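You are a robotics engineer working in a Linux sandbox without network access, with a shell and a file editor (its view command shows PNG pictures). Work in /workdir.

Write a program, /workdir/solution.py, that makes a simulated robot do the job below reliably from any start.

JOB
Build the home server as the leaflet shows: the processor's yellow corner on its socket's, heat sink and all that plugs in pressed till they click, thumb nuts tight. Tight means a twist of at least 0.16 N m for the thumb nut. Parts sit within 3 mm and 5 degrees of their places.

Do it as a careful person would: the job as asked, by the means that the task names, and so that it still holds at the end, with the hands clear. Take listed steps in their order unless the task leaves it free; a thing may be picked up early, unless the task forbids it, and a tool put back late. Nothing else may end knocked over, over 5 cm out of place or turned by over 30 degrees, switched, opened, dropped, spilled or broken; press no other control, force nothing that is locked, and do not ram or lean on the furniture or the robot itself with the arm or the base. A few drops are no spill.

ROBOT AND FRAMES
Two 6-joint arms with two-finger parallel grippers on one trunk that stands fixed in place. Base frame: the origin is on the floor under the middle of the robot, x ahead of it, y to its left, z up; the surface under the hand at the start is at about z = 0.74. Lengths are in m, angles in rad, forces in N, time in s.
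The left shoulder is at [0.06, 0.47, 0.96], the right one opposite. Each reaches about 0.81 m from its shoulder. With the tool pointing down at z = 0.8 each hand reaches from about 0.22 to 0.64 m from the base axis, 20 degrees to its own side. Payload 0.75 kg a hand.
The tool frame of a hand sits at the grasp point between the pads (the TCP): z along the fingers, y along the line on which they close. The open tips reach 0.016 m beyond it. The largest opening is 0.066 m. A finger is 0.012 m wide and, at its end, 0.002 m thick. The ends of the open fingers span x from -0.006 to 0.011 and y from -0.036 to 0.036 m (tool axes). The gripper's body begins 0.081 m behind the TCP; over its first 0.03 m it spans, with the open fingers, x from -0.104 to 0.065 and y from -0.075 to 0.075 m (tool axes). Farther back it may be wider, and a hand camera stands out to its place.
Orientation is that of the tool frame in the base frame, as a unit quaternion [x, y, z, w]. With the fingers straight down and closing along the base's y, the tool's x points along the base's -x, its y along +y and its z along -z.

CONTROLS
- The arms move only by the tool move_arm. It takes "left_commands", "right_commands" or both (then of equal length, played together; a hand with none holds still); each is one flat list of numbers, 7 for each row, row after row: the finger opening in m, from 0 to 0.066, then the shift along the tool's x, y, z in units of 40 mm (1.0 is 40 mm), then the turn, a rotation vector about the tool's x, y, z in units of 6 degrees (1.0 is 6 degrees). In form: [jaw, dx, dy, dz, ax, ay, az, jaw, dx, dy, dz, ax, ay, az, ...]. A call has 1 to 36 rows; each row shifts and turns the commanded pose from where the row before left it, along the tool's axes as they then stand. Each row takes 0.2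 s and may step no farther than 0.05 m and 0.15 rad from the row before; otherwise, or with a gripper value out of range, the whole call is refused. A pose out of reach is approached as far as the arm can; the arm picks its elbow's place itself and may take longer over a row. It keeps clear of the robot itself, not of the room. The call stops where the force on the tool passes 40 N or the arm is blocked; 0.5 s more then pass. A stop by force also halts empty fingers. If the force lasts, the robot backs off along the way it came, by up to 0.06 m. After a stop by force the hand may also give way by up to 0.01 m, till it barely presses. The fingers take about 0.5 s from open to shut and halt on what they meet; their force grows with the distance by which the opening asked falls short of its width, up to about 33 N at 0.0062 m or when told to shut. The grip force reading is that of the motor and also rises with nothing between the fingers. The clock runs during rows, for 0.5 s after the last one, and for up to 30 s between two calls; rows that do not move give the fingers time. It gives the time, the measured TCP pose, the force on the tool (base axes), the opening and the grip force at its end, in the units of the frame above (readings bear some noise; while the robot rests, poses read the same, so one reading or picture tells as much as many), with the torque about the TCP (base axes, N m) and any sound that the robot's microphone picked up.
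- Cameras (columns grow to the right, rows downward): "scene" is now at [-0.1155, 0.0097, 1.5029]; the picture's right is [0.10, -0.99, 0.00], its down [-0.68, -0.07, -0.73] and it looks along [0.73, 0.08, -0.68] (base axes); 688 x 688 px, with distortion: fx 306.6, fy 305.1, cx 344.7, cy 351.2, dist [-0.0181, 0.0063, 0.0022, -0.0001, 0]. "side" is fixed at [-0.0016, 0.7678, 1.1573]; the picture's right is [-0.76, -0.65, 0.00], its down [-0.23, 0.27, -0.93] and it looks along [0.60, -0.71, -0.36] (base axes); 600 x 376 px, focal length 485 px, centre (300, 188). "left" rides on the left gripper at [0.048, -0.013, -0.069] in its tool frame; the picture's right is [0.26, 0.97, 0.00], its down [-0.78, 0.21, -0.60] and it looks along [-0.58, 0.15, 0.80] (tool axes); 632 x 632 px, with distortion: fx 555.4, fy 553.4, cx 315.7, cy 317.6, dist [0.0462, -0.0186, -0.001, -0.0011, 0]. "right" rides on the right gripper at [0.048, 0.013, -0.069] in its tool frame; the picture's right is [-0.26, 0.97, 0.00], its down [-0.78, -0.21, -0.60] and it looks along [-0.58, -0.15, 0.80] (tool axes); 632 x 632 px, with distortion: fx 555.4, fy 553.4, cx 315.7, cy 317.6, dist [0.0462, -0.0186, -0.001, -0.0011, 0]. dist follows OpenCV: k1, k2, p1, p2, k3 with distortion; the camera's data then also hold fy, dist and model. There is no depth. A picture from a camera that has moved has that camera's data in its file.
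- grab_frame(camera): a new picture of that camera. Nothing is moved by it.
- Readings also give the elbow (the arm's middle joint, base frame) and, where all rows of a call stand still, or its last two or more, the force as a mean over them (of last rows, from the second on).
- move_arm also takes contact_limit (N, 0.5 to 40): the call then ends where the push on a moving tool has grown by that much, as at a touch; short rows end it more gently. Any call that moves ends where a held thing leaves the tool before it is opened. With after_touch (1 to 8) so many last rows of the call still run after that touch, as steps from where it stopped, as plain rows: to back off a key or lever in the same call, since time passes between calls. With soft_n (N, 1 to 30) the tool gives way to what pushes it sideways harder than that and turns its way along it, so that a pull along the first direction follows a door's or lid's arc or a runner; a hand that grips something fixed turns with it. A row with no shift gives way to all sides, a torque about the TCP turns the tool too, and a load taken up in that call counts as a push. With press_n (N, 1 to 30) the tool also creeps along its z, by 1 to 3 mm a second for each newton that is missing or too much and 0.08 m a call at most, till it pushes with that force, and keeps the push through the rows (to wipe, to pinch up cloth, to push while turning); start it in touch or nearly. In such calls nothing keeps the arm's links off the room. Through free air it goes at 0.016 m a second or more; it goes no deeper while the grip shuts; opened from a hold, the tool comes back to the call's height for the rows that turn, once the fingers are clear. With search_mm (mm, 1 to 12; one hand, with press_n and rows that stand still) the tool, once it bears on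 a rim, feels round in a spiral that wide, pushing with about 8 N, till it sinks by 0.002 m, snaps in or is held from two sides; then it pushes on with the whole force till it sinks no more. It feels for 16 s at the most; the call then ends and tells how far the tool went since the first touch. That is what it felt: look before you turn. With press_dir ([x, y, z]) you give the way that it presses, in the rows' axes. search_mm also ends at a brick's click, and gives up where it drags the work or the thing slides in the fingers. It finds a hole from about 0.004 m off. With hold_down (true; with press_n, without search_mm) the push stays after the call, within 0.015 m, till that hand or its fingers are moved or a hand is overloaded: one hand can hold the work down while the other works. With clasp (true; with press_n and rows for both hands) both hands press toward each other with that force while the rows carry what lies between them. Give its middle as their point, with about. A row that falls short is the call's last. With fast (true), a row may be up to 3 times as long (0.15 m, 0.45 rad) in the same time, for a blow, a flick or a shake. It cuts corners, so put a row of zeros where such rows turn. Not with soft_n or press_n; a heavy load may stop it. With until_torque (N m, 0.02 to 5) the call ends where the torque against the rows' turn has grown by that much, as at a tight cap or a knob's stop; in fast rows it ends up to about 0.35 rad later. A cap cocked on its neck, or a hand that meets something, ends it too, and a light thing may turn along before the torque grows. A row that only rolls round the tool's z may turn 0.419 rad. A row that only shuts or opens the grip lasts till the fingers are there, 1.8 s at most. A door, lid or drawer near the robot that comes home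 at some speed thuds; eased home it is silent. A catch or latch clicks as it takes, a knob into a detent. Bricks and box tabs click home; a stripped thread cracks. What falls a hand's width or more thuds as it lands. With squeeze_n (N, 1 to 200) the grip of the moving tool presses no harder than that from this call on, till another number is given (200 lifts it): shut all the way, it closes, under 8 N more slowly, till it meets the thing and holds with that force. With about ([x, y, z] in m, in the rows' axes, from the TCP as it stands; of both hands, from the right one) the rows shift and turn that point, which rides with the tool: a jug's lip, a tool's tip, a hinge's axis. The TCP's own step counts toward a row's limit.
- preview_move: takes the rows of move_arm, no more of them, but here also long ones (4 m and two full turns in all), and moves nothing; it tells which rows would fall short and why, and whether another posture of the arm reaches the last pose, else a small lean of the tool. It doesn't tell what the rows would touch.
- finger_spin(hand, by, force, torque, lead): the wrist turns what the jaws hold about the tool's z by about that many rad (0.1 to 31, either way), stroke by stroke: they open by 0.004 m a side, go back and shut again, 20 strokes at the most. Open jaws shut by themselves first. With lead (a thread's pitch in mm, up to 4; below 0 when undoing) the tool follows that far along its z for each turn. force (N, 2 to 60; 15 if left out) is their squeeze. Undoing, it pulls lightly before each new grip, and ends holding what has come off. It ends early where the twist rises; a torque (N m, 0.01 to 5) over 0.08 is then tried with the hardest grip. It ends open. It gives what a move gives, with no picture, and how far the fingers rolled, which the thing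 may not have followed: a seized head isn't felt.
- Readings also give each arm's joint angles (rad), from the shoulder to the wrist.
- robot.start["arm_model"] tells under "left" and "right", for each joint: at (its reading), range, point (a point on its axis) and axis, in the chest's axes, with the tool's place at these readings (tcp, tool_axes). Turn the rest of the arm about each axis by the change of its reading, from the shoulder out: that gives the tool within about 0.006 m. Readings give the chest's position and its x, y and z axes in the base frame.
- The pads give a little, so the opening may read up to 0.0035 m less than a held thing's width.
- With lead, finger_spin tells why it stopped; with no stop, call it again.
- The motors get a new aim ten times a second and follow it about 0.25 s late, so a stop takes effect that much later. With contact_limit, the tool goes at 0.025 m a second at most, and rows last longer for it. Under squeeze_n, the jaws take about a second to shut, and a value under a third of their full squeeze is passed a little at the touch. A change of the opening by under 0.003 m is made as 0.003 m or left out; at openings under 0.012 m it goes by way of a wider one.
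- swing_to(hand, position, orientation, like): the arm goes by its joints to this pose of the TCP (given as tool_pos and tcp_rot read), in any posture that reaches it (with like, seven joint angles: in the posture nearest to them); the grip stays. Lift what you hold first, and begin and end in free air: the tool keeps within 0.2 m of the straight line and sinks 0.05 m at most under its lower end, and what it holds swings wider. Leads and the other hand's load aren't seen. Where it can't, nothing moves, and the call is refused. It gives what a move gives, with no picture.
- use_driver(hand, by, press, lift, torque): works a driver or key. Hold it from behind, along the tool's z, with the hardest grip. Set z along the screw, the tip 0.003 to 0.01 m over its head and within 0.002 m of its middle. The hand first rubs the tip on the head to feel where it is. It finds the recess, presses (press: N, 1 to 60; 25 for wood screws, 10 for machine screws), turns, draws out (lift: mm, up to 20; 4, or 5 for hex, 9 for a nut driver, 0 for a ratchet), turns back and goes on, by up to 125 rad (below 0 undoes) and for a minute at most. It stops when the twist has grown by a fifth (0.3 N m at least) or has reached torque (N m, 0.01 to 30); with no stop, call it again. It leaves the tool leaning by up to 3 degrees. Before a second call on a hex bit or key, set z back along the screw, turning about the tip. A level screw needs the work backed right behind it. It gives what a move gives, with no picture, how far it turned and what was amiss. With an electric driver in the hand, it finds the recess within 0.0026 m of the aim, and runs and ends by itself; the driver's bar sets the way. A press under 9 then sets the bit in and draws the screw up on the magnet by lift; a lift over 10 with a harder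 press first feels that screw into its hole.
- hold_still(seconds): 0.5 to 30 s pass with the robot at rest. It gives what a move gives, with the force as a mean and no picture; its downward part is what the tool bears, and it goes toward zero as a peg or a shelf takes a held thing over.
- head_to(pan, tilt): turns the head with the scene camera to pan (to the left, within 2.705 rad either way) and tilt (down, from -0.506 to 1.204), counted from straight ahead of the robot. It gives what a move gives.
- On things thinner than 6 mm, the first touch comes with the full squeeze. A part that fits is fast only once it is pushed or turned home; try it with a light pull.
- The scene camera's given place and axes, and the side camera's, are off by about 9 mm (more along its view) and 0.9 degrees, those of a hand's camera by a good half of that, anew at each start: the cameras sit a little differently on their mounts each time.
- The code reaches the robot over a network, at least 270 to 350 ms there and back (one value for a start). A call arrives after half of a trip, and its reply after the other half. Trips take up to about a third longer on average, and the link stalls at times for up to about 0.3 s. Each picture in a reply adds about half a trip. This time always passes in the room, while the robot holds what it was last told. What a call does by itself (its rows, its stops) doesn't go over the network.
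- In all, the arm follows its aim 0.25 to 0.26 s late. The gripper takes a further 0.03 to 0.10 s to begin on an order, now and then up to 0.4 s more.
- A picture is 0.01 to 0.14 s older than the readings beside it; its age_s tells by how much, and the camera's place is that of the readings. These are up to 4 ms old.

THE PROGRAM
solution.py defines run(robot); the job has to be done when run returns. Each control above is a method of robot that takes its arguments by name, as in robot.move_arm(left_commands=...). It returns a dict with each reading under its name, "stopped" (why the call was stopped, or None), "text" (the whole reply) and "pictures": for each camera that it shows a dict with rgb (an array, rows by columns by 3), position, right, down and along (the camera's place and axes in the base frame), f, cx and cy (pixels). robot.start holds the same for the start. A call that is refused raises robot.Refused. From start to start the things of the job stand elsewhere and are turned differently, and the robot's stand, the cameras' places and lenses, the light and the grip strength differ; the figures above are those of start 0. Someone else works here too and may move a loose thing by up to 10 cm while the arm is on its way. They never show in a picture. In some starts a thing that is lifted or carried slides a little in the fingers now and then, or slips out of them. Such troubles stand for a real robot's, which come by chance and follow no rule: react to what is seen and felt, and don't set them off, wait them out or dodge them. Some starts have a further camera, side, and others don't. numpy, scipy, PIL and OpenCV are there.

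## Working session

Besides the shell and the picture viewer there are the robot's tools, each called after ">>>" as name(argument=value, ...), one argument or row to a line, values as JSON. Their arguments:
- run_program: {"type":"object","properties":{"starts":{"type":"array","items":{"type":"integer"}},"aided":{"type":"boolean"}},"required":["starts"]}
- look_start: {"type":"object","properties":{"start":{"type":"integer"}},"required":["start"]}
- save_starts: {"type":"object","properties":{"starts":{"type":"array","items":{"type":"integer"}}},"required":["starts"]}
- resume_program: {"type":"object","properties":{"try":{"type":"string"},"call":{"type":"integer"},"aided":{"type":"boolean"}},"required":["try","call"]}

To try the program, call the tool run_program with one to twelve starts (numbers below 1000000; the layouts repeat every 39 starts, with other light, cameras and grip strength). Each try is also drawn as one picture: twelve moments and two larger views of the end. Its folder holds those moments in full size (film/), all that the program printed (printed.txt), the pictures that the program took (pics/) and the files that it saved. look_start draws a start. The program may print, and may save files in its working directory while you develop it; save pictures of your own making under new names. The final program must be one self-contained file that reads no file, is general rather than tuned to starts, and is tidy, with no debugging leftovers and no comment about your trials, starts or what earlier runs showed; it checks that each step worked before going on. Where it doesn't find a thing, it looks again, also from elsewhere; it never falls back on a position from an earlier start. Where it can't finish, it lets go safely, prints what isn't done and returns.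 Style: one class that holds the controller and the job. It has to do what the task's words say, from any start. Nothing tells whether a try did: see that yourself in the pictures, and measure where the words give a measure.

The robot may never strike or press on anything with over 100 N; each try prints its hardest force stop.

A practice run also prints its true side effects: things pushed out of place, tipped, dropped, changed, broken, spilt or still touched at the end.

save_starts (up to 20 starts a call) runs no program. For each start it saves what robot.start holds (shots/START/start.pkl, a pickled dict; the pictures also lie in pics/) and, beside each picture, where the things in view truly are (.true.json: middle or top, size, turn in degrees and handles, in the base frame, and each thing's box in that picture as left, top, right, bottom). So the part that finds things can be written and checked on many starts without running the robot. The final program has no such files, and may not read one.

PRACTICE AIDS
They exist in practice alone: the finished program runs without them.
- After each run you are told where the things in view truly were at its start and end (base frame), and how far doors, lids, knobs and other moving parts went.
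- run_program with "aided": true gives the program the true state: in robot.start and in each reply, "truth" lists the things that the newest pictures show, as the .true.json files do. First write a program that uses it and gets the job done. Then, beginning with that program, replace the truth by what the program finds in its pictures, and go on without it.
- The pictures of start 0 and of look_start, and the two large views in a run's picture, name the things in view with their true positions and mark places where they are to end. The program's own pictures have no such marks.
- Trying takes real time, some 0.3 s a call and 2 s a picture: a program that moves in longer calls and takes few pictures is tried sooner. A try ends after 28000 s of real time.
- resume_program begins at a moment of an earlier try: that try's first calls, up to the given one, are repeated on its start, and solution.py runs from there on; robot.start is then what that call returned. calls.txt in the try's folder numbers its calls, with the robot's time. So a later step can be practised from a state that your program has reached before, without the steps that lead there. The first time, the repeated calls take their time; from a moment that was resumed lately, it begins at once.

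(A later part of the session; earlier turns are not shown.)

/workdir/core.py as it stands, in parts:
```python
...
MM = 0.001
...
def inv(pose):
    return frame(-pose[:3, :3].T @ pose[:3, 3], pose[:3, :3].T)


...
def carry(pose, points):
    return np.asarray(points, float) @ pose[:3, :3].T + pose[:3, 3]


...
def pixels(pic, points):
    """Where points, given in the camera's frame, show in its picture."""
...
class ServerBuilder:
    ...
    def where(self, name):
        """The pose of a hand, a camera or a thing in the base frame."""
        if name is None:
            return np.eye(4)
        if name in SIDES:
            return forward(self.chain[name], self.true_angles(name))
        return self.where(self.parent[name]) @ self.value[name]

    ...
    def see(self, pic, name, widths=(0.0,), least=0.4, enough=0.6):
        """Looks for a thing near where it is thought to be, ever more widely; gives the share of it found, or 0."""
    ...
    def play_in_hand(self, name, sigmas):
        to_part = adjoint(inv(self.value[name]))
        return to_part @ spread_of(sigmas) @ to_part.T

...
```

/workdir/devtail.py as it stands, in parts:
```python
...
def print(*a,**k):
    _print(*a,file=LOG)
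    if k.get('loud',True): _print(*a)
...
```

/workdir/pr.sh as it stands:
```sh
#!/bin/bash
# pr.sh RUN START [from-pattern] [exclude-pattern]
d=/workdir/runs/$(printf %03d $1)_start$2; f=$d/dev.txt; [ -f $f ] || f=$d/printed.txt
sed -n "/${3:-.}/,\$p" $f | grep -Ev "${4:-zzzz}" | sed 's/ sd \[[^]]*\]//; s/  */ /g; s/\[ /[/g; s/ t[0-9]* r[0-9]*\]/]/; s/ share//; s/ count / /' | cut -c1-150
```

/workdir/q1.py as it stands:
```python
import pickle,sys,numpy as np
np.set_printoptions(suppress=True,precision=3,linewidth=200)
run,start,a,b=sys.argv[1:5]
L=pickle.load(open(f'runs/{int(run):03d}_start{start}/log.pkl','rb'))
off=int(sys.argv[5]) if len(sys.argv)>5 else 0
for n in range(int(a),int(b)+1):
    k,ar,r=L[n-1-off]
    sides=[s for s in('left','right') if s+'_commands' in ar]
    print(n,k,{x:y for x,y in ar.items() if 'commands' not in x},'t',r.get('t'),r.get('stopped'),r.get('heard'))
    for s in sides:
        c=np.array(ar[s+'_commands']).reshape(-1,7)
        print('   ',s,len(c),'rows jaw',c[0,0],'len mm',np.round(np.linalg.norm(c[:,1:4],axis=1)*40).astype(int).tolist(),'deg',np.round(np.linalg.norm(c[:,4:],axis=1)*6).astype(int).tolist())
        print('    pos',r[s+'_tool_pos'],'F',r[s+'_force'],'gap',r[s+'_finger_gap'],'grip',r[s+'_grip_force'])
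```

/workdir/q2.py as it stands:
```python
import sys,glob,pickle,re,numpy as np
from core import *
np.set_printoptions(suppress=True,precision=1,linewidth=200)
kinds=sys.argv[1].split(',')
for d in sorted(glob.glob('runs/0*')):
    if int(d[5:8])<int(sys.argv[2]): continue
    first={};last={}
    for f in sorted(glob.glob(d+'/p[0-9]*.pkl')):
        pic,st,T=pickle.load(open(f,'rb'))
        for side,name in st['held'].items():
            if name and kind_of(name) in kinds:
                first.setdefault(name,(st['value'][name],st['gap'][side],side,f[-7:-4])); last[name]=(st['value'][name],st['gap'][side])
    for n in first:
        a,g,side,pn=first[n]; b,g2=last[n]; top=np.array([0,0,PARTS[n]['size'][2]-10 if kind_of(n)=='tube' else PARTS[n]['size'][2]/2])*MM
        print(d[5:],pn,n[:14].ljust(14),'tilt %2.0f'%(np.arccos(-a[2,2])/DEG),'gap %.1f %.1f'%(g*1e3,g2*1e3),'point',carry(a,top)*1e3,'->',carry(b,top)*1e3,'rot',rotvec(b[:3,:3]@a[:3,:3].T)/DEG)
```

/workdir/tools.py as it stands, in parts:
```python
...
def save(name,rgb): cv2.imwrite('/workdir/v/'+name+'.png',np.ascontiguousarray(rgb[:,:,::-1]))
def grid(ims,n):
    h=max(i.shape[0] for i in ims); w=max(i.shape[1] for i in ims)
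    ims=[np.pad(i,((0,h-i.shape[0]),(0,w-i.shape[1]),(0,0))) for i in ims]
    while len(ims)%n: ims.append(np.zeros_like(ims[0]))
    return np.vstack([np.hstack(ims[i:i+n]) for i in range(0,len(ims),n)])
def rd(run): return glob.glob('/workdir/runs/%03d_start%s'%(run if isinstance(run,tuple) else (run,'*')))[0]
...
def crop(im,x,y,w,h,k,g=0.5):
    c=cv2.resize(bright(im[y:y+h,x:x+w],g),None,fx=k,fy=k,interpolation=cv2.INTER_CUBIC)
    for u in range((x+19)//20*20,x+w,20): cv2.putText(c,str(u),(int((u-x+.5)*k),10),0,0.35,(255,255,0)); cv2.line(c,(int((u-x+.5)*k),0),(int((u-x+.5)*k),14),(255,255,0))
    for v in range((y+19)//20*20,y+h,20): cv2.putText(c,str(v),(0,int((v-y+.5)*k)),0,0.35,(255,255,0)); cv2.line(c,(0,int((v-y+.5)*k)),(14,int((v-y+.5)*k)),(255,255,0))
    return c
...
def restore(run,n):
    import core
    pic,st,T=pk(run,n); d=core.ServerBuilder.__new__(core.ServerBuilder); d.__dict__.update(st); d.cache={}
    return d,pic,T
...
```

```bash
cd /workdir && python3 q1.py 38 145 87 91 | cut -c1-150;  python3 q1.py 38 129 126 130 | cut -c1-150; python3 q2.py processor,stick 37 | cut -c1-150
```

```text
87 move_arm {} t 233.7 None None
    left 3 rows jaw 0.0 len mm [2, 0, 0] deg [0, 0, 0]
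    pos [0.405, 0.1296, 0.7808] F [7.8, -8.8, -4.9] gap 0.0348 grip 33.0
88 move_arm {} t 235.1 None None
    left 3 rows jaw 0.0 len mm [3, 0, 0] deg [1, 0, 0]
    pos [0.4054, 0.1289, 0.7786] F [7.3, -8.2, -4.6] gap 0.0348 grip 33.5
89 move_arm {} t 236.4 None None
    left 2 rows jaw 0.0 len mm [3, 0] deg [0, 0]
    pos [0.4067, 0.1294, 0.7788] F [4.2, -4.6, -2.4] gap 0.0348 grip 33.4
90 move_arm {} t 237.6 None None
    left 1 rows jaw 0.0438 len mm [0] deg [0]
    pos [0.4067, 0.1298, 0.7784] F [2.0, -4.5, -3.0] gap 0.0438 grip 0.0
91 move_arm {} t 239.6 None None
    left 6 rows jaw 0.0438 len mm [13, 8, 8, 8, 8, 0] deg [1, 0, 0, 0, 0, 0]
    pos [0.4084, 0.1312, 0.8123] F [-0.4, 0.0, -6.5] gap 0.0438 grip 0.0
126 move_arm {} t 299.4 None None
    left 3 rows jaw 0.0 len mm [1, 0, 0] deg [0, 0, 0]
    pos [0.4058, 0.1389, 0.7808] F [-1.9, 2.4, 2.2] gap 0.0348 grip 33.1
127 move_arm {} t 300.9 None None
    left 3 rows jaw 0.0 len mm [3, 0, 0] deg [0, 0, 0]
    pos [0.4056, 0.1386, 0.7783] F [-0.7, 1.6, 2.7] gap 0.0348 grip 32.5
128 move_arm {} t 302.1 None None
    left 2 rows jaw 0.0 len mm [5, 0] deg [0, 0]
    pos [0.4041, 0.1398, 0.7781] F [0.8, -0.8, -1.5] gap 0.0348 grip 33.2
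129 move_arm {} t 303.4 None None
    left 1 rows jaw 0.0438 len mm [0] deg [0]
    pos [0.4038, 0.1398, 0.7781] F [-0.2, -0.1, -1.2] gap 0.0436 grip 0.1
130 move_arm {} t 305.5 None None
    left 6 rows jaw 0.0438 len mm [14, 8, 8, 8, 8, 0] deg [1, 0, 0, 0, 0, 0]
    pos [0.4019, 0.1407, 0.8121] F [-0.3, 0.7, -5.8] gap 0.0436 grip 0.0
037_start102 017 processor      tilt  0 gap 34.8 34.8 point [ 3.8  0.  10.1] -> [ 4.5  0.1 10.3] rot [-0.3 -0.2  0. ]
037_start102 059 boot stick     tilt  0 gap 6.7 6.7 point [ 1.5 -0.  19.2] -> [ 1.5 -0.  19.6] rot [ 0.  -1.3  0.2]
038_start127 028 processor      tilt  1 gap 34.8 34.8 point [ 2.6  0.  11.2] -> [ 3.1  0.1 10.7] rot [-0.2 -0.4 -0.1]
038_start127 070 boot stick     tilt  0 gap 6.9 6.9 point [ 5.  -0.  19.5] -> [ 3.  -0.3 20.1] rot [-1.4 -1.   1.6]
038_start129 019 processor      tilt  0 gap 34.8 34.8 point [ 2.2  0.  11.6] -> [ 3.3 -0.1 14.1] rot [ -1.3  -0.4 179.7]
038_start129 074 boot stick     tilt  6 gap 6.8 6.8 point [ 2.7  0.  17.6] -> [ 1.8 -0.3 18.5] rot [-0.2 -0.2  0.5]
038_start145 017 processor      tilt  0 gap 34.8 34.8 point [ 2.6  0.  10.7] -> [ 2.8  0.2 14.4] rot [  -7.7   -0.3 -179.3]
038_start145 066 boot stick     tilt  6 gap 6.8 6.8 point [ 4.   0.  19.9] -> [ 4.5 -0.3 19.6] rot [-0.4 -0.4  2. ]
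```

```bash
cd /workdir && ./pr.sh 38 145 "MARK install boot" "haul|chassis" | sed '/install grey/q' | cut -c1-130; echo; ./pr.sh 38 127 "MARK install boot" "haul|chassis|settle" | sed '/install grey/q' | cut -c1-130 | grep -v "stick 0"
```

```text
[299] MARK install boot stick
[299] GRIP left boot stick merit 1.30 [0.0 1.3 40.6] tilt 6
[301] pic 65 left parts tray 0.44 29 move [-0.1 0.4 -0.2 -0.1 0.0 -0.3]
[301] pic 65 left boot stick 0.46 29 move [-0.3 -0.0 -0.0 0.0 0.0 -0.3]
[301] pic 65 left boot stick 0.55 32 move [-0.4 -0.0 0.0 -0.0 0.1 -2.5]
[303] settle 2 [1.0 -6.5 -33.8 0.1 1.0 -3.1] -> [0.9 0.3 3.1 1.2 0.0 0.2]
[308] settle 4 [-0.9 3.1 -3.0 0.2 0.9 0.4] -> [-1.0 0.0 -0.0 -0.1 -0.2 0.0]
[314] pic 67 left boot stick 0.72 14 move [0.2 -0.3 0.5 0.8 -0.1 0.2]
[314] pic 67 left boot stick 0.72 13 move [0.3 -0.3 0.5 0.8 -0.0 -0.3]
[315] settle 1 [0.5 -0.8 -10.6 0.0 0.7 -0.1] -> [1.1 -0.8 -0.5 -0.0 0.5 -0.1]
[316] pic 68 left boot stick 0.80 15 move [0.1 -0.0 0.0 -0.0 -0.1 0.0]
[316] pic 68 left boot stick 0.81 15 move [0.1 -0.1 0.0 0.0 -0.1 0.1]
[321] settle 5 [1.0 -0.8 -3.5 0.0 0.6 -0.1] -> [1.2 -0.2 1.5 -0.3 0.6 -0.2]
[322] bear [0. 0. 0.] F [-7.4 6.6 6. ] [0.5 -0.3 6.4 0.8 0.2 0.3] gap 6.8
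[323] bear [-0. -0. -4.] F [-4.4 2.4 9.6] [0.5 0.7 5.6 0.5 -0.3 0.1] gap 6.8
[324] bear [2. 0. -4.] F [-6.8 4.9 10.3] [0.6 0.7 5.5 0.2 -0.3 0.3] gap 6.8
[327] pic 69 left boot stick 0.73 13 move [-0.1 0.0 -0.1 -0.1 0.2 -0.5]
[327] pic 69 left boot stick 0.73 14 move [-0.3 0.0 0.0 -0.0 0.3 0.9]
[330] settle 3 [-4.2 2.3 -10.4 0.3 0.6 0.1] -> [-1.4 0.8 1.0 -0.1 -0.3 0.1]
[331] pic 70 left boot stick 0.75 14 move [0.0 -0.1 0.0 -0.0 -0.0 0.0]
[331] pic 70 left boot stick 0.75 14 move [-0.1 -0.0 -0.2 -0.1 0.3 -0.4]
[336] settle 5 [-1.5 0.8 -1.8 -0.1 -0.3 0.1] -> [-1.5 0.9 -6.0 -0.2 -0.6 0.0]
[337] bear [0. 0. 0.] F [-2.2 1. 5.2] [0.6 0.4 7.1 -0.9 0.2 0.1] gap 6.8
[338] bear [-0. -0. -4.] F [12. -9.8 -0.7] [0.6 -0.7 6.3 -0.1 -0.5 0.1] gap 6.8
[339] bear [2. 0. -4.] F [4.4 -2.6 0. ] [-4.8 -0.2 7.0 -0.1 -0.0 0.2] gap 6.8
[342] pic 71 left boot stick 0.73 13 move [-0.0 0.1 -0.1 0.0 -0.2 -0.1]
[342] pic 71 left boot stick 0.73 13 move [-0.1 0.1 -0.1 0.0 0.2 -0.4]
[344] settle 2 [2.7 -7.1 -6.2 -0.4 -0.9 -0.7] -> [0.6 -1.3 0.5 1.1 -0.4 0.0]
[345] pic 72 left boot stick 0.81 14 move [-0.1 -0.0 -0.0 -0.0 0.2 -0.0]
[345] pic 72 left boot stick 0.80 15 move [-0.1 0.0 -0.0 0.0 0.5 -0.3]
[349] settle 4 [0.5 -1.3 -2.7 0.9 -0.4 0.0] -> [0.4 0.2 0.6 0.2 -0.1 -0.1]
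[350] bear [0. 0. 0.] F [-2.8 3. 2.8] [2.0 1.6 7.4 0.4 -0.5 0.1] gap 6.8
[351] bear [-0. -0. -4.] F [2.1 -0.3 4.8] [0.9 1.2 6.6 0.4 -0.1 0.3] gap 6.8
[352] bear [2. 0. -4.] F [2.6 -1.7 6.2] [0.6 0.6 5.5 0.5 0.2 0.1] gap 6.8
[355] pic 73 left boot stick 0.72 14 move [0.0 -0.1 0.2 -0.1 0.2 -0.5]
[355] pic 73 left boot stick 0.72 14 move [-0.1 -0.2 0.4 0.1 0.2 1.0]
[356] settle 1 [-1.3 1.5 -11.1 0.0 1.1 0.5] -> [-0.3 0.3 0.2 -0.5 0.6 -0.1]
[357] pic 74 left boot stick 0.76 14 move [0.1 -0.0 0.1 0.0 -0.1 0.0]
[357] pic 74 left boot stick 0.77 14 move [0.1 -0.0 -0.0 -0.0 0.1 -0.1]
[359] settle 2 [-0.4 0.5 -2.8 -0.3 0.6 -0.2] -> [0.5 0.4 0.2 -0.4 0.3 -0.2]
[360] bear [0. 0. 0.] F [-8.8 7.9 6.2] [0.6 -0.5 6.3 0.2 0.5 0.2] gap 6.8
[361] bear [-0. -0. -4.] F [-6.7 5.5 8.1] [0.6 -0.3 5.8 0.0 0.3 -0.2] gap 6.8
[362] bear [2. 0. -4.] F [1.5 -1.7 9.9] [0.9 0.6 4.7 -0.2 0.0 -0.3] gap 6.8
Trouble: the boot stick does not go in
[364] REGROUP boot stick
[364] MARK regroup
[372] MARK install boot stick
[377] pic 78 left boot stick 0.71 13 move [-0.1 0.2 -0.3 -0.2 0.3 -0.7]
[377] pic 78 left boot stick 0.71 14 move [0.0 0.1 -0.2 -0.1 -0.1 -0.3]
[378] settle 1 [-0.0 -2.6 -9.2 -0.4 -0.2 0.8] -> [0.9 -0.6 1.0 0.3 -0.3 0.1]
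[379] pic 79 left boot stick 0.83 15 move [0.1 -0.1 0.0 0.0 -0.0 0.1]
[379] pic 79 left boot stick 0.84 15 move [0.1 -0.1 -0.0 -0.1 -0.3 0.0]
[382] settle 3 [0.9 -0.9 -2.1 0.3 -0.3 0.0] -> [0.4 -0.2 0.9 0.5 -0.1 -0.1]
[383] bear [0. 0. 0.] F [-1.5 2.2 5.2] [0.5 0.6 7.0 0.3 -0.3 -0.1] gap 6.8
[384] bear [-0. -0. -4.] F [-1.4 1.6 6.4] [0.3 0.6 6.0 0.4 -0.1 -0.1] gap 6.8
[385] bear [2. 0. -4.] F [-2.9 3.1 8.2] [0.3 0.5 5.3 0.3 0.3 0.0] gap 6.8
[388] pic 80 left boot stick 0.71 12 move [0.0 -0.1 0.1 -0.0 0.2 -0.6]
[388] pic 80 left boot stick 0.70 12 move [0.2 -0.2 0.4 0.2 -0.5 0.3]
[389] settle 1 [-2.1 2.4 -12.6 -0.5 0.9 0.9] -> [-1.2 1.0 -0.3 -1.1 0.3 0.0]
[390] pic 81 left boot stick 0.73 13 move [0.1 -0.0 0.0 -0.0 -0.1 0.1]
[390] pic 81 left boot stick 0.72 13 move [0.1 -0.1 0.0 -0.1 -0.3 0.3]
[395] settle 5 [-1.3 0.8 -3.2 -1.0 0.3 -0.0] -> [0.7 -1.0 -0.2 -0.2 -0.0 -0.3]
[396] bear [0. 0. 0.] F [10.3 -8.7 -2.1] [0.3 -0.1 7.1 1.0 -0.7 0.2] gap 6.8
[397] bear [-0. -0. -4.] F [-8.4 5.6 8.7] [0.2 -0.3 5.6 0.1 -0.0 0.2] gap 6.8
[398] bear [2. 0. -4.] F [-8. 5.4 8.9] [0.3 0.2 4.3 0.1 0.0 0.0] gap 6.8
[399] bear [-0. -0. -10.] F [-5.9 4.1 14.4] [0.5 0.5 3.3 -0.0 0.1 0.1] gap 6.8
 !heard 400 snap
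[400] bear [-0. -0. -18.] F [1.2 -1.6 18.6] [0.4 0.1 -0.1 -0.1 0.1 0.0] gap 6.8
[401] bear [-0. -0. -23.] F [-1.9 1. 27.4] [0.5 0.3 -0.5 -0.2 0.2 -0.1] gap 6.8
[405] pic 82 right boot stick 0.91 66 move [-0.1 -0.0 -0.2 0.4 0.0 -0.2]
[405] SITS boot stick True [-0.1 -0.0 -0.2 0.4 0.0 -0.2]
[405] MARK install grey drive

[346] MARK install boot stick
[346] GRIP left boot stick merit 1.26 [0.0 3.0 40.0] tilt 0
[348] pic 69 left parts tray 0.37 28 move [0.6 -1.0 -0.0 -0.0 -0.1 -0.1]
[362] bear [0. 0. 0.] F [1. -2.1 5.8] [0.6 1.0 6.2 0.5 -0.2 -0.2] gap 6.9
[363] bear [-0. -0. -4.] F [3.5 -4.6 7.8] [0.7 0.9 5.4 0.5 -0.3 -0.1] gap 6.9
[364] bear [2. 0. -4.] F [1.7 -2.9 7.5] [0.6 0.8 5.1 0.3 -0.5 -0.0] gap 6.9
[370] bear [0. 0. 0.] F [-1.9 2.2 4.4] [1.0 2.7 7.2 0.4 -0.1 -0.0] gap 6.9
[371] bear [-0. -0. -4.] F [-1.6 1.5 5.8] [1.1 2.6 6.9 0.3 -0.3 0.1] gap 6.9
[372] bear [2. 0. -4.] F [2.4 -3. 6.8] [0.3 1.4 5.4 -0.2 -0.2 -0.2] gap 6.9
[385] bear [0. 0. 0.] F [-3.5 3.9 4.7] [0.2 1.3 6.7 -0.9 0.3 -0.0] gap 6.9
[386] bear [-0. -0. -4.] F [11.1 -10.4 -2. ] [0.3 1.3 6.3 0.2 -0.3 0.5] gap 6.9
[387] bear [2. 0. -4.] F [5.6 -6.7 -3.1] [0.2 -0.8 7.1 0.3 -0.4 0.4] gap 6.9
[396] bear [0. 0. 0.] F [-5.9 5.6 6. ] [0.3 0.5 6.2 0.6 0.1 0.1] gap 6.9
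[397] bear [-0. -0. -4.] F [-6.8 6.8 8.1] [0.3 0.6 5.5 0.5 0.0 -0.4] gap 6.9
[398] bear [2. 0. -4.] F [-1.7 1.8 8.6] [0.3 0.7 5.1 0.2 -0.1 -0.4] gap 6.9
Trouble: the boot stick does not go in
[400] REGROUP boot stick
[400] MARK regroup
[408] MARK install boot stick
[422] bear [0. 0. 0.] F [9.8 -9.2 -2. ] [0.7 0.9 7.1 1.9 -1.4 -0.1] gap 6.9
[423] bear [-0. -0. -4.] F [-9.1 10.7 7.4] [-0.0 -1.4 7.2 0.1 0.1 0.1] gap 6.9
[424] bear [2. 0. -4.] F [-3.9 4.9 4.8] [0.6 1.1 5.9 0.5 -0.0 0.2] gap 6.9
[438] bear [0. 0. 0.] F [1.6 -2.1 3.5] [2.1 2.3 7.3 -0.6 -0.2 -0.1] gap 6.9
[439] bear [-0. -0. -4.] F [11. -10.1 -1.1] [0.1 0.4 5.9 0.2 -0.3 -0.0] gap 6.9
[440] bear [2. 0. -4.] F [2.8 -2.4 -2.5] [-1.5 -2.5 6.8 0.1 -0.1 0.1] gap 6.9
[452] bear [0. 0. 0.] F [-6.9 7. 6.2] [0.6 1.0 7.4 0.4 -0.1 0.0] gap 6.9
[453] bear [-0. -0. -4.] F [2.1 -2. 9.2] [0.8 1.2 7.1 0.5 -0.2 0.0] gap 6.9
[454] bear [2. 0. -4.] F [-0.2 -0.7 7.9] [0.9 0.9 6.8 0.4 -0.2 0.2] gap 6.9
[465] bear [0. 0. 0.] F [9.3 -9.2 -1. ] [0.5 0.3 6.1 1.0 -1.4 0.0] gap 6.9
[466] bear [-0. -0. -4.] F [-7.8 7.3 8.2] [0.3 0.6 4.9 0.2 -0.4 -0.2] gap 6.9
[467] bear [2. 0. -4.] F [1.7 -1.1 9.8] [0.2 1.0 3.8 0.4 -0.3 -0.1] gap 6.9
[468] bear [-0. -0. -10.] F [3. -2.7 13.7] [0.4 0.9 3.1 0.5 -0.3 -0.3] gap 6.9
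 !heard 469 snap
[469] bear [-0. -0. -18.] F [-0.3 0.5 18.8] [0.5 0.6 -0.6 0.4 -0.3 -0.3] gap 6.9
[470] bear [-0. -0. -23.] F [-1.9 1.3 26.2] [0.5 0.7 -0.8 0.5 -0.2 -0.3] gap 6.9
[474] SITS boot stick True [-0.1 -0.1 -0.3 0.4 -0.1 -0.3]
[474] MARK install grey drive
```

```bash
cd /workdir && ./pr.sh 38 127 "MARK install near left sp" "haul|chassis" | sed '/install far right sp/q' | cut -c1-130 | grep -Ev "move \[-?0.[01] -?0.[01] -?0.[0123] "
```

```text
[670] MARK install near left spacer tube
[671] GRIP right near left spacer tube merit 1.45 [-0.7 0.0 111.2] tilt 36
[673] pic 131 right cover tray 0.74 76 move [1.1 -0.9 -0.2 -0.1 0.2 -1.3]
[673] pic 131 right near left spacer tube 0.77 45 move [0.8 0.2 0.8 0.1 0.1 -0.2]
[675] settle 2 [-6.0 11.6 -30.3 -0.1 1.0 -1.7] -> [0.5 -0.3 2.4 -0.3 0.4 0.3]
[678] settle 2 [-1.1 1.6 0.1 -0.2 0.2 0.7] -> [-1.0 -0.9 -0.1 -0.3 0.7 -0.2]
[685] pic 133 left near left spacer tube 0.76 69 move [-3.4 -0.8 -0.1 -0.1 1.1 -0.0]
[685] pic 133 left near left spacer tube 0.88 84 move [-1.4 -1.3 -1.8 -0.5 -1.1 -0.2]
[687] settle 2 [6.3 -4.9 -5.4 1.6 -1.3 -0.5] -> [2.0 -0.6 0.4 0.0 0.9 0.1]
[689] pic 134 left near left spacer tube 0.64 43 move [1.0 -0.2 -1.0 0.1 0.5 0.1]
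[689] pic 134 left near left spacer tube 0.66 43 move [1.4 0.5 -1.5 0.3 0.4 0.0]
[694] settle 5 [2.7 1.4 -2.9 -0.6 1.3 0.1] -> [-0.9 -0.1 -0.2 0.1 -0.1 -0.2]
[695] bear [0. 0. 0.] F [-1.8 -4.3 1.2] [-2.0 0.9 131.8 -0.2 0.0 0.0] gap 13.4
[696] bear [-0. -0. -4.] F [-2. -4.5 3.1] [-1.2 0.8 130.9 -0.3 -0.2 -0.1] gap 13.4
[700] pic 135 left near left spacer tube 0.86 82 move [-0.3 -1.0 0.5 0.0 0.3 -0.5]
[700] pic 135 left near left spacer tube 0.86 82 move [-0.3 -1.0 0.5 0.0 0.4 -0.5]
[702] settle 2 [-3.0 -0.1 -12.1 -0.4 -0.0 1.2] -> [-0.8 -2.3 -0.5 0.5 -0.6 -0.1]
[704] pic 136 left near left spacer tube 0.63 42 move [-0.2 0.2 -0.3 0.0 -0.0 -0.0]
[704] pic 136 left near left spacer tube 0.65 41 move [-0.4 0.6 3.6 -0.0 0.2 0.7]
[705] settle 1 [-1.7 -2.4 -2.7 0.6 -0.5 -0.0] -> [-1.2 -1.6 -0.1 1.0 -0.8 -0.0]
[706] bear [0. 0. 0.] F [-6.1 -14.7 -1.2] [-1.1 -0.3 131.3 -0.5 -1.3 0.1] gap 13.4
[707] bear [-0. -0. -4.] F [-4.6 -12. 1.8] [-0.1 -0.4 131.2 -0.6 -1.6 0.2] gap 13.4
[711] pic 137 left near left spacer tube 0.89 83 move [-1.4 0.6 -0.0 0.4 0.8 -0.4]
[711] pic 137 left near left spacer tube 0.87 85 move [-1.9 0.8 0.5 0.2 0.2 0.8]
[716] settle 5 [-0.8 -1.7 -5.9 1.5 -0.8 -0.0] -> [0.2 1.2 0.5 0.0 -0.3 -0.0]
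[718] pic 138 left near left spacer tube 0.63 41 move [0.4 0.1 -0.2 0.0 -0.4 -0.0]
[721] settle 3 [-0.3 0.8 -4.8 -0.1 -0.2 0.0] -> [0.1 0.8 -1.2 -0.2 -0.0 -0.3]
[722] bear [0. 0. 0.] F [6.7 18.4 3.6] [-2.1 0.4 131.4 -0.1 0.7 0.1] gap 13.4
[723] bear [-0. -0. -4.] F [4.4 11. 2.9] [-0.1 0.1 131.1 -0.2 0.5 0.1] gap 13.4
[727] pic 139 left near left spacer tube 0.90 83 move [-1.4 0.6 0.4 0.2 0.6 0.9]
[727] pic 139 left near left spacer tube 0.90 81 move [-1.3 0.6 0.3 0.2 0.9 -0.0]
[728] settle 1 [-1.7 -0.6 -13.6 -1.8 0.4 -0.6] -> [-1.6 0.4 -0.5 -0.5 -0.4 -0.0]
[730] pic 140 left near left spacer tube 0.66 44 move [0.5 -0.5 -0.4 -0.1 -0.1 0.0]
[730] pic 140 left near left spacer tube 0.72 41 move [1.0 0.9 3.8 0.1 0.0 0.4]
[730] settle 0 [-1.4 0.6 -1.2 -0.2 -0.6 -0.0] -> [-1.4 0.6 -1.2 -0.2 -0.6 -0.0]
[731] bear [0. 0. 0.] F [-3.1 -8.5 2.5] [-2.0 0.9 131.4 -0.6 0.1 -0.0] gap 13.4
[732] bear [-0. -0. -4.] F [-4.2 -9.9 3.5] [-1.7 0.6 131.5 -0.8 0.0 -0.1] gap 13.4
Trouble: the near left spacer tube does not go in
[734] REGROUP near left spacer tube
[734] MARK regroup
[741] MARK install near left spacer tube
[746] pic 144 left near left spacer tube 0.91 86 move [-0.6 0.0 -0.1 0.0 0.4 0.9]
[746] pic 144 left near left spacer tube 0.91 86 move [-1.1 0.1 0.5 -0.0 0.1 -0.0]
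[747] settle 1 [0.2 1.0 6.0 1.1 -0.6 -0.8] -> [-1.8 -1.4 0.5 0.4 -0.4 -0.3]
[749] pic 145 left near left spacer tube 0.63 42 move [0.6 0.2 -0.0 0.0 -0.6 -0.0]
[754] settle 5 [-1.6 -2.5 -3.0 0.5 -0.4 -0.3] -> [0.2 0.7 1.0 -0.2 -0.3 -0.3]
[755] bear [0. 0. 0.] F [6.2 17.4 2.5] [0.2 -0.2 130.5 -0.3 0.2 0.2] gap 13.4
[756] bear [-0. -0. -4.] F [6.5 15.6 2.2] [3.2 -0.4 124.6 -0.2 -0.3 0.2] gap 13.4
[758] pic 146 left near left spacer tube 0.59 35 move [-0.2 0.0 -0.1 -0.0 -0.0 -0.0]
[758] pic 146 left near left spacer tube 0.60 36 move [0.1 -0.4 -0.1 -0.2 -0.4 -0.4]
[763] pic 147 left near left spacer tube 0.39 31 move [-0.1 0.3 1.0 -2.3 1.4 0.2]
[763] pic 147 left near left spacer tube 0.32 21 move [1.4 1.1 -5.3 -5.4 2.6 -1.1]
[763] SITS near left spacer tube True [-0.1 0.3 1.0 -2.3 1.4 0.2]
[763] MARK install far right spacer tube
```

```bash
cd /workdir && python3 - <<'E'
from tools import *
from core import *
ims=[]
name='near left spacer tube'
for n in (135,136,139,140):
    d,pic,T=restore((38,127),n)
    d.see(pic,'chassis',least=0.33); d.see(pic,name,[d.play_in_hand(name,(s,.05,s,.05,s,.05)) for s in (.2,3)],enough=1)
    cam=inv(d.where(pic['camera']))
    im=cv2.imread(rd((38,127))+'/o%03d.jpg'%n)[:,:,::-1]
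    u,v=pixels(pic,carry(cam@d.where('chassis'),np.array([-102,-82,142])*MM)).astype(int)
    x,y=max(u-40,0),max(v-40,0)
    ims.append(np.vstack([cv2.resize(im,(320,320),interpolation=cv2.INTER_AREA),crop(pic['rgb'],x,y,80,80,4,0.6),cv2.resize(im[y:y+80,x:x+80],None,fx=4,fy=4,interpolation=cv2.INTER_CUBIC)]))
save('a',grid(ims,4))
E
./pr.sh 38 127 "MARK install near left sp" "haul" | grep -E "pic (133|134|135|136|139|140) .*chassis"
```

```text
[685] pic 133 left chassis 0.67 251 move [-0.0 0.2 0.2 0.0 -0.0 0.0]
[689] pic 134 left chassis 0.59 221 move [0.5 -0.6 -0.4 -0.0 0.0 -0.1]
[700] pic 135 left chassis 0.65 237 move [-0.4 0.6 0.0 0.1 0.0 -0.0]
[704] pic 136 left chassis 0.64 245 move [0.1 -0.6 -0.9 -0.0 0.1 -0.1]
[727] pic 139 left chassis 0.64 232 move [0.0 0.3 0.4 0.0 -0.0 0.1]
[730] pic 140 left chassis 0.60 216 move [0.3 -0.4 -0.3 -0.0 0.0 -0.0]
```

View /workdir/v/a.png

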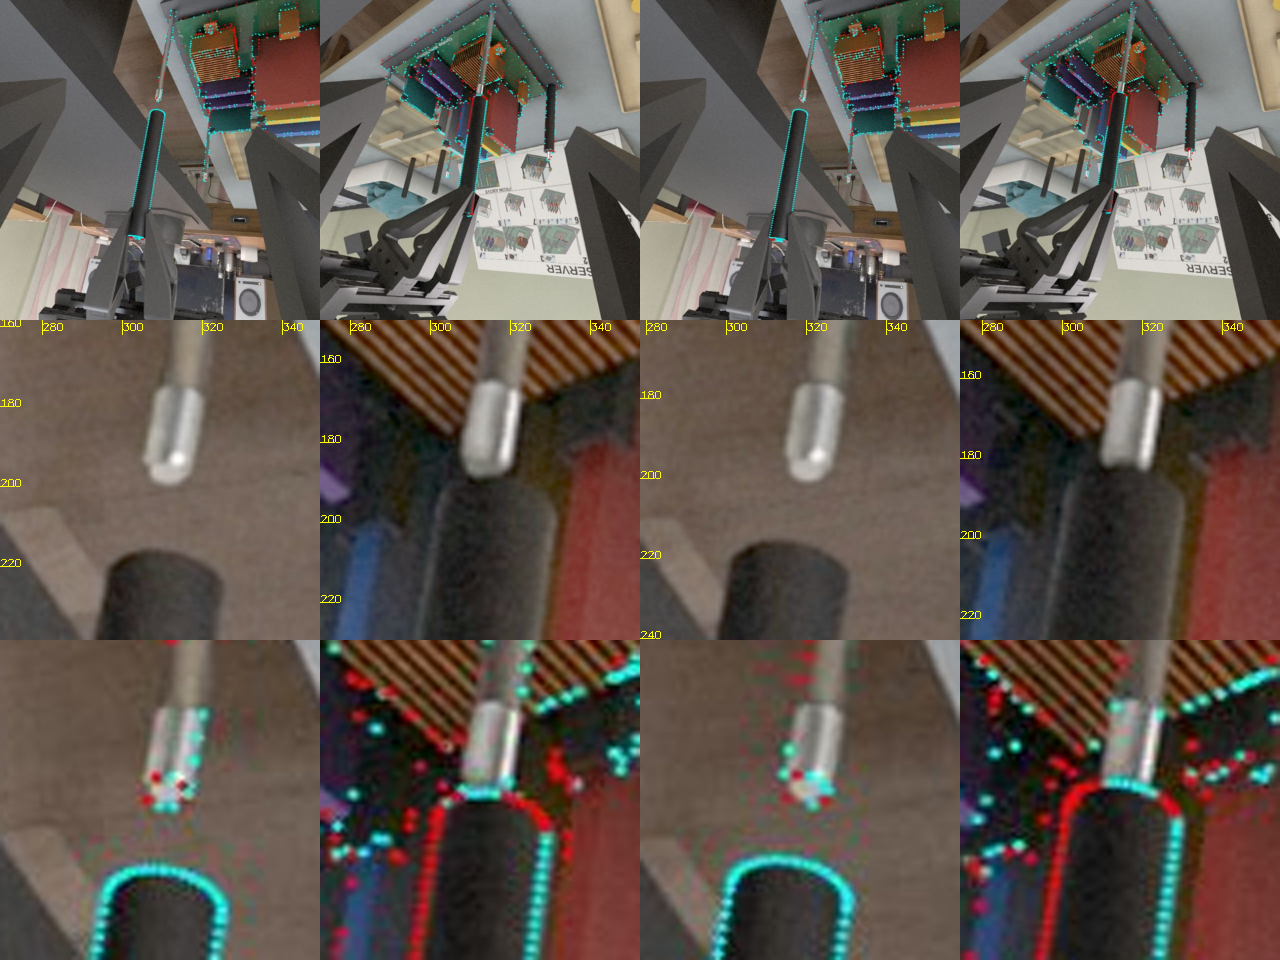

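```bash
cd /workdir && cat > q8.py <<'E'
import sys,re,glob
for d in sys.argv[1:]:
    out=[];cur=None
    for l in open(f'runs/{d}/dev.txt'):
        m=re.search(r'\[(\d+) .*MARK (install|tidy) ?(.*)',l)
        if m:
            if cur is None or cur[0]!=m[3]:
                if cur: cur[2]=int(m[1])-cur[2]
                cur=[m[3],0,int(m[1]),0]; out.append(cur)
        if cur and re.search(r'bear \[ ?0\. +0\. +0\.\]',l): cur[1]+=1
        if cur and 'MARK shove' in l: cur[3]+=1
    print(d,' '.join('%s:%d/%d%s'%(''.join(w[:2] for w in c[0].split()),c[1],c[2],'s'*c[3]) for c in out))
E
python3 q8.py 037_start102 038_start145 038_start127 038_start129; grep -h TWIST runs/038*/dev.txt | cut -d']' -f2 | tr '\n' ';'; ./pr.sh 38 145 "MARK screw near left" haul | head -30
```

```text
037_start102 pr:1/48s hesi:1/25 fimemo:1/30 sememo:1/29 coca:2/46 neca:1/30 bost:1/31 grdr:1/29 bldr:1/34 yedr:1/31 redr:1/24 falesptu:1/93ss nelesptu:1/31 farisptu:1/29 nerisptu:1/28 clco:1/30 farithnu:2/108 nerithnu:1/90 nelethnu:1/76 falethnu:1/130s :0/1007s
038_start145 pr:2/92s hesi:2/45 fimemo:1/32 sememo:1/32 coca:1/32 neca:1/31 bost:6/106 grdr:1/35 bldr:3/63 yedr:2/51 redr:1/36 falesptu:1/113ss nelesptu:2/50 farisptu:1/29 nerisptu:2/47 clco:1/29 farithnu:1/108 nerithnu:1/80 nelethnu:1/76 falethnu:1/139s :0/1261s
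038_start127 pr:1/157sssss hesi:1/23 fimemo:1/24 sememo:1/32 coca:1/30 neca:2/45 bost:8/128 grdr:1/38 bldr:1/33 yedr:1/32 redr:2/45 falesptu:2/48 nelesptu:5/93 farisptu:2/44 nerisptu:1/28 clco:1/25 farithnu:1/62 nerithnu:1/85 nelethnu:1/68 falethnu:1/53 :0/1128s
038_start129 pr:4/131ss hesi:1/23 fimemo:2/43 sememo:1/29 coca:1/33 neca:1/31 bost:1/27 grdr:1/32 bldr:2/55 yedr:1/31 redr:2/52 falesptu:1/91ss nelesptu:1/27 farisptu:3/66 nerisptu:2/45 clco:1/58 farithnu:1/809
 TWIST 0.31 far right thumb nut; TWIST 0.34 near right thumb nut; TWIST 0.11 near left thumb nut; TWIST 0.28 near left thumb nut; TWIST 0.35 near left thumb nut; TWIST 0.31 far left thumb nut; TWIST 0.02 far right thumb nut; TWIST 0.12 far right thumb nut; TWIST 0.35 far right thumb nut; TWIST 0.36 near right thumb nut; TWIST 0.14 near left thumb nut; TWIST 0.37 near left thumb nut; TWIST 0.07 far left thumb nut; TWIST 0.05 far left thumb nut; TWIST 0.22 far left thumb nut; TWIST 0.00 far left thumb nut; TWIST 0.44 far left thumb nut;[1070] MARK screw near left thumb nut
[1071] roll jaw 37 to -2.80 q6 2.794 Mz -0.09 gap 36.6 
[1072] settle 1 [0.0 2.1 -5.0 1.3 1.1 -0.0] -> [-0.2 0.3 0.7 0.4 0.8 -0.3]
[1073] roll jaw 0 to 2.80 q6 -2.784 Mz 0.12 gap 23.8 
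[1074] roll jaw 37 to -2.80 q6 2.789 Mz -0.07 gap 36.7 
[1075] settle 1 [0.5 0.6 2.5 0.3 0.6 -0.0] -> [0.3 0.1 -0.9 0.3 0.8 -0.3]
[1076] roll jaw 0 to 2.80 q6 -2.784 Mz 0.09 gap 22.8 
[1077] roll jaw 37 to -2.80 q6 2.794 Mz -0.04 gap 36.8 
[1080] settle 3 [0.0 1.4 -3.8 0.7 1.2 -0.0] -> [0.6 0.3 -0.4 -0.3 0.4 0.2]
[1081] roll jaw 0 to 2.80 q6 -2.796 Mz 0.15 gap 23.0 
[1082] roll jaw 37 to -2.80 q6 2.793 Mz -0.04 gap 37.0 
[1084] settle 2 [0.4 1.2 2.5 -0.5 0.4 0.0] -> [-0.6 -0.6 0.8 -1.1 0.5 -0.2]
[1085] roll jaw 0 to 2.80 q6 -2.782 Mz 0.09 gap 23.0 
[1086] roll jaw 37 to -2.80 q6 2.796 Mz -0.06 gap 37.0 
[1091] settle 5 [-0.7 1.9 1.3 -0.9 0.5 0.0] -> [0.1 -0.3 -0.6 0.3 0.2 0.2]
[1092] roll jaw 0 to 2.80 q6 -2.793 Mz 0.14 gap 22.8 
[1093] roll jaw 37 to -2.80 q6 2.791 Mz -0.06 gap 36.8 
[1094] settle 1 [0.6 -2.0 -0.5 0.2 0.3 -0.0] -> [0.3 -0.9 0.8 0.6 0.4 -0.3]
[1095] roll jaw 0 to 2.80 q6 -2.791 Mz 0.09 gap 22.9 
[1096] roll jaw 37 to -2.80 q6 2.789 Mz -0.10 gap 37.0 
[1097] settle 1 [0.9 -1.9 0.1 0.7 0.3 -0.0] -> [-0.3 -0.3 -1.1 1.3 0.7 -0.2]
 !call 1098 move_arm stopped in row 30 (left hand): the torque grew by the amount asked; the commanded pose is now the measured one
[1098] roll jaw 0 to 2.80 q6 -1.862 Mz -0.35 gap 22.9 stop
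[1100] pic 188 right chassis 0.58 216 move [-0.5 -0.5 -0.1 0.0 0.0 -0.1]
[1100] settle 0 [-0.2 0.2 -1.1 1.9 0.5 -0.0] -> [-0.2 0.2 -1.1 1.9 0.5 -0.0]
[1101] roll jaw 37 to -0.54 q6 0.548 Mz -0.05 gap 36.8 
[1106] settle 5 [3.7 -0.9 -1.6 1.7 0.5 0.0] -> [-0.5 0.3 -1.6 -0.3 -0.2 -0.1]
[1107] roll jaw 37 to -0.34 q6 0.361 Mz 0.10 gap 36.8 
[1108] roll jaw 0 to 0.00 q6 0.024 Mz 0.24 gap 22.9 
[1108] TWIST 0.14 near left thumb nut
```

```bash
cd /workdir && ./pr.sh 38 145 "MARK screw far left" "haul|chassis" | sed '/MARK tidy/q' | cut -c1-110 | tail -62; python3 q1.py 38 145 1149 1152 | cut -c1-200
```

```text
[1183] settle 1 [1.7 -0.1 -3.7 -1.2 -1.1 -0.0] -> [0.2 -0.3 -1.2 -1.3 -0.6 -0.2]
[1184] roll jaw 0 to 2.80 q6 -2.780 Mz 0.11 gap 23.0 
[1185] roll jaw 37 to -2.80 q6 2.796 Mz -0.09 gap 37.0 
[1189] settle 4 [1.5 0.1 2.7 -1.6 -0.9 0.0] -> [0.0 -0.7 -0.2 0.3 -0.3 0.2]
[1190] roll jaw 0 to 2.80 q6 -2.777 Mz 0.13 gap 22.9 
[1191] roll jaw 37 to -2.80 q6 2.794 Mz -0.07 gap 37.0 
[1193] settle 2 [1.7 -0.3 -2.8 0.7 -0.5 0.0] -> [0.6 0.1 0.7 0.9 0.0 -0.0]
[1194] roll jaw 0 to 2.80 q6 -2.782 Mz 0.09 gap 22.9 
[1195] roll jaw 37 to -2.80 q6 2.801 Mz -0.11 gap 37.0 
[1196] settle 1 [1.5 -1.5 -0.9 0.8 -0.1 0.0] -> [-0.2 0.3 -1.2 1.4 0.4 0.3]
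[1197] roll jaw 0 to 2.80 q6 -2.779 Mz 0.10 gap 22.9 
[1198] roll jaw 37 to -2.80 q6 2.800 Mz -0.12 gap 37.0 
[1199] settle 1 [-0.7 -0.4 -4.7 1.3 0.5 0.0] -> [-0.7 -0.1 -1.1 1.5 0.7 -0.0]
[1200] roll jaw 0 to 2.80 q6 -2.780 Mz 0.10 gap 22.9 
[1201] roll jaw 37 to -2.80 q6 2.798 Mz -0.05 gap 37.0 
[1203] settle 2 [0.0 -0.4 -2.7 1.7 0.7 0.0] -> [-0.7 0.2 0.1 2.0 1.2 0.0]
[1204] roll jaw 0 to 2.80 q6 -2.780 Mz 0.11 gap 22.9 
[1205] roll jaw 37 to -2.80 q6 2.798 Mz -0.07 gap 37.0 
[1206] settle 1 [-0.7 -0.5 -2.1 2.1 1.3 0.0] -> [-0.6 -0.9 0.7 2.1 1.3 -0.4]
 !call 1207 move_arm stopped in row 26 (left hand): the torque grew by the amount asked; the commanded pose is
[1207] roll jaw 0 to 2.80 q6 -1.307 Mz -0.32 gap 22.8 stop
[1210] settle 1 [1.4 -2.8 0.5 2.0 0.2 -0.0] -> [1.2 -0.1 0.3 1.2 1.2 -0.5]
[1211] roll jaw 37 to -0.54 q6 0.553 Mz -0.06 gap 36.8 
[1213] settle 2 [5.2 0.8 2.1 0.9 1.3 0.0] -> [-0.6 1.1 0.0 -1.1 0.8 -0.3]
[1214] roll jaw 37 to -0.34 q6 0.368 Mz 0.08 gap 36.8 
[1215] roll jaw 0 to 0.00 q6 0.031 Mz 0.15 gap 23.0 
[1215] TWIST 0.07 far left thumb nut
[1216] roll jaw 37 to -2.80 q6 2.815 Mz -0.07 gap 37.0 
[1218] settle 2 [-4.6 3.6 0.8 -1.1 1.0 0.0] -> [0.4 0.2 1.5 -2.0 -0.5 -0.3]
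 !call 1219 move_arm stopped in row 5 (left hand): the torque grew by the amount asked; the commanded pose is 
[1219] roll jaw 0 to 2.80 q6 2.391 Mz -0.26 gap 22.8 stop
[1226] settle 5 [-0.8 3.1 1.4 -1.6 -0.0 0.0] -> [1.1 -1.4 -1.1 0.2 -0.3 -0.2]
[1227] roll jaw 37 to -0.54 q6 0.581 Mz 0.07 gap 36.8 
[1228] settle 1 [5.5 -2.5 -0.9 0.3 -0.4 -0.0] -> [0.2 -0.9 -0.8 0.8 1.2 0.2]
[1229] roll jaw 37 to -0.34 q6 0.379 Mz 0.12 gap 36.8 
[1230] roll jaw 0 to 0.00 q6 0.044 Mz 0.17 gap 23.5 
[1230] TWIST 0.05 far left thumb nut
[1231] roll jaw 37 to -2.80 q6 2.820 Mz -0.06 gap 37.4 
[1233] settle 2 [-2.8 0.7 -0.7 0.8 1.2 -0.0] -> [-1.2 -0.4 -0.7 0.5 0.8 0.2]
 !call 1234 move_arm stopped in row 5 (left hand): the torque grew by the amount asked; the commanded pose is 
[1234] roll jaw 0 to 2.80 q6 2.353 Mz -0.34 gap 22.8 stop
[1238] settle 2 [0.1 1.6 -0.6 0.8 0.7 -0.0] -> [0.3 -0.7 0.9 0.5 0.8 -0.5]
[1239] roll jaw 37 to -0.54 q6 0.593 Mz 0.05 gap 36.8 
[1241] settle 2 [4.1 -2.2 0.4 0.6 0.6 0.0] -> [-0.2 -0.0 -1.3 1.2 1.9 -0.4]
[1242] roll jaw 37 to -0.34 q6 0.391 Mz 0.09 gap 36.8 
[1243] roll jaw 0 to 0.00 q6 0.059 Mz 0.31 gap 23.8 
[1243] TWIST 0.22 far left thumb nut
[1246] settle 1 [-1.5 0.5 -1.8 1.5 1.8 0.0] -> [-0.4 -0.3 -1.2 1.3 1.5 0.0]
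[1247] roll jaw 37 to -0.37 q6 0.401 Mz -0.05 gap 36.8 
[1248] settle 1 [1.5 0.1 -1.3 1.4 1.5 0.0] -> [0.1 -0.4 -0.0 0.2 0.3 0.1]
[1249] roll jaw 37 to -0.17 q6 0.220 Mz 0.10 gap 36.8 
[1250] roll jaw 0 to 0.17 q6 -0.122 Mz 0.10 gap 23.2 
[1250] TWIST 0.00 far left thumb nut
[1254] settle 2 [-4.9 1.9 0.1 0.3 0.7 -0.0] -> [-1.2 0.2 0.9 -0.3 -0.8 -0.0]
[1255] roll jaw 37 to -0.20 q6 0.230 Mz -0.06 gap 37.1 
[1256] settle 1 [0.9 0.2 1.7 -0.6 -1.1 0.0] -> [0.4 -0.0 0.7 -0.6 -1.0 0.1]
[1257] roll jaw 37 to 0.00 q6 0.047 Mz 0.14 gap 37.1 
[1258] roll jaw 0 to 0.34 q6 -0.276 Mz 0.58 gap 23.0 
[1258] TWIST 0.44 far left thumb nut
[1261] pic 203 right far left thumb nut 0.62 63 move [-0.1 0.3 -0.6 0.0 -0.2 0.4]
[1261] SITS far left thumb nut True [-0.1 0.2 -0.6 0.0 -0.1 0.4]
[1261] MARK tidy
1149 move_arm {} t 2435.6 None None
    left 4 rows jaw 0.0 len mm [6, 6, 6, 6] deg [0, 0, 0, 0]
    pos [0.5211, 0.173, 0.7919] F [6.7, -21.1, -6.7] gap 0.0134 grip 32.8
    right 4 rows jaw 0.0 len mm [4, 4, 4, 4] deg [0, 0, 0, 0]
    pos [0.3667, -0.025, 0.7926] F [-4.0, -6.6, -2.6] gap 0.008 grip 33.6
1150 move_arm {} t 2437.1 None None
    left 3 rows jaw 0.0 len mm [4, 4, 4] deg [0, 0, 0]
    pos [0.5214, 0.1734, 0.7917] F [-22.1, -9.9, 8.9] gap 0.0134 grip 32.6
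    right 3 rows jaw 0.0 len mm [5, 5, 5] deg [1, 1, 1]
    pos [0.3665, -0.0242, 0.7926] F [6.5, 5.3, -17.4] gap 0.008 grip 33.1
1151 move_arm {} t 2438.4 stopped in row 1 (left hand): the arm was blocked; the commanded pose is now the measured one None
    left 1 rows jaw 0.0 len mm [6] deg [1]
    pos [0.5214, 0.1727, 0.7914] F [3.4, -0.3, -2.0] gap 0.0134 grip 32.8
    right 1 rows jaw 0.0 len mm [2] deg [0]
    pos [0.3662, -0.0242, 0.7924] F [1.1, 0.7, 0.2] gap 0.0082 grip 33.0
1152 move_arm {} t 2439.7 None None
    left 2 rows jaw 0.0 len mm [0, 0] deg [0, 0]
    pos [0.5214, 0.1727, 0.7914] F [4.3, -2.5, -1.2] gap 0.0134 grip 32.8
```

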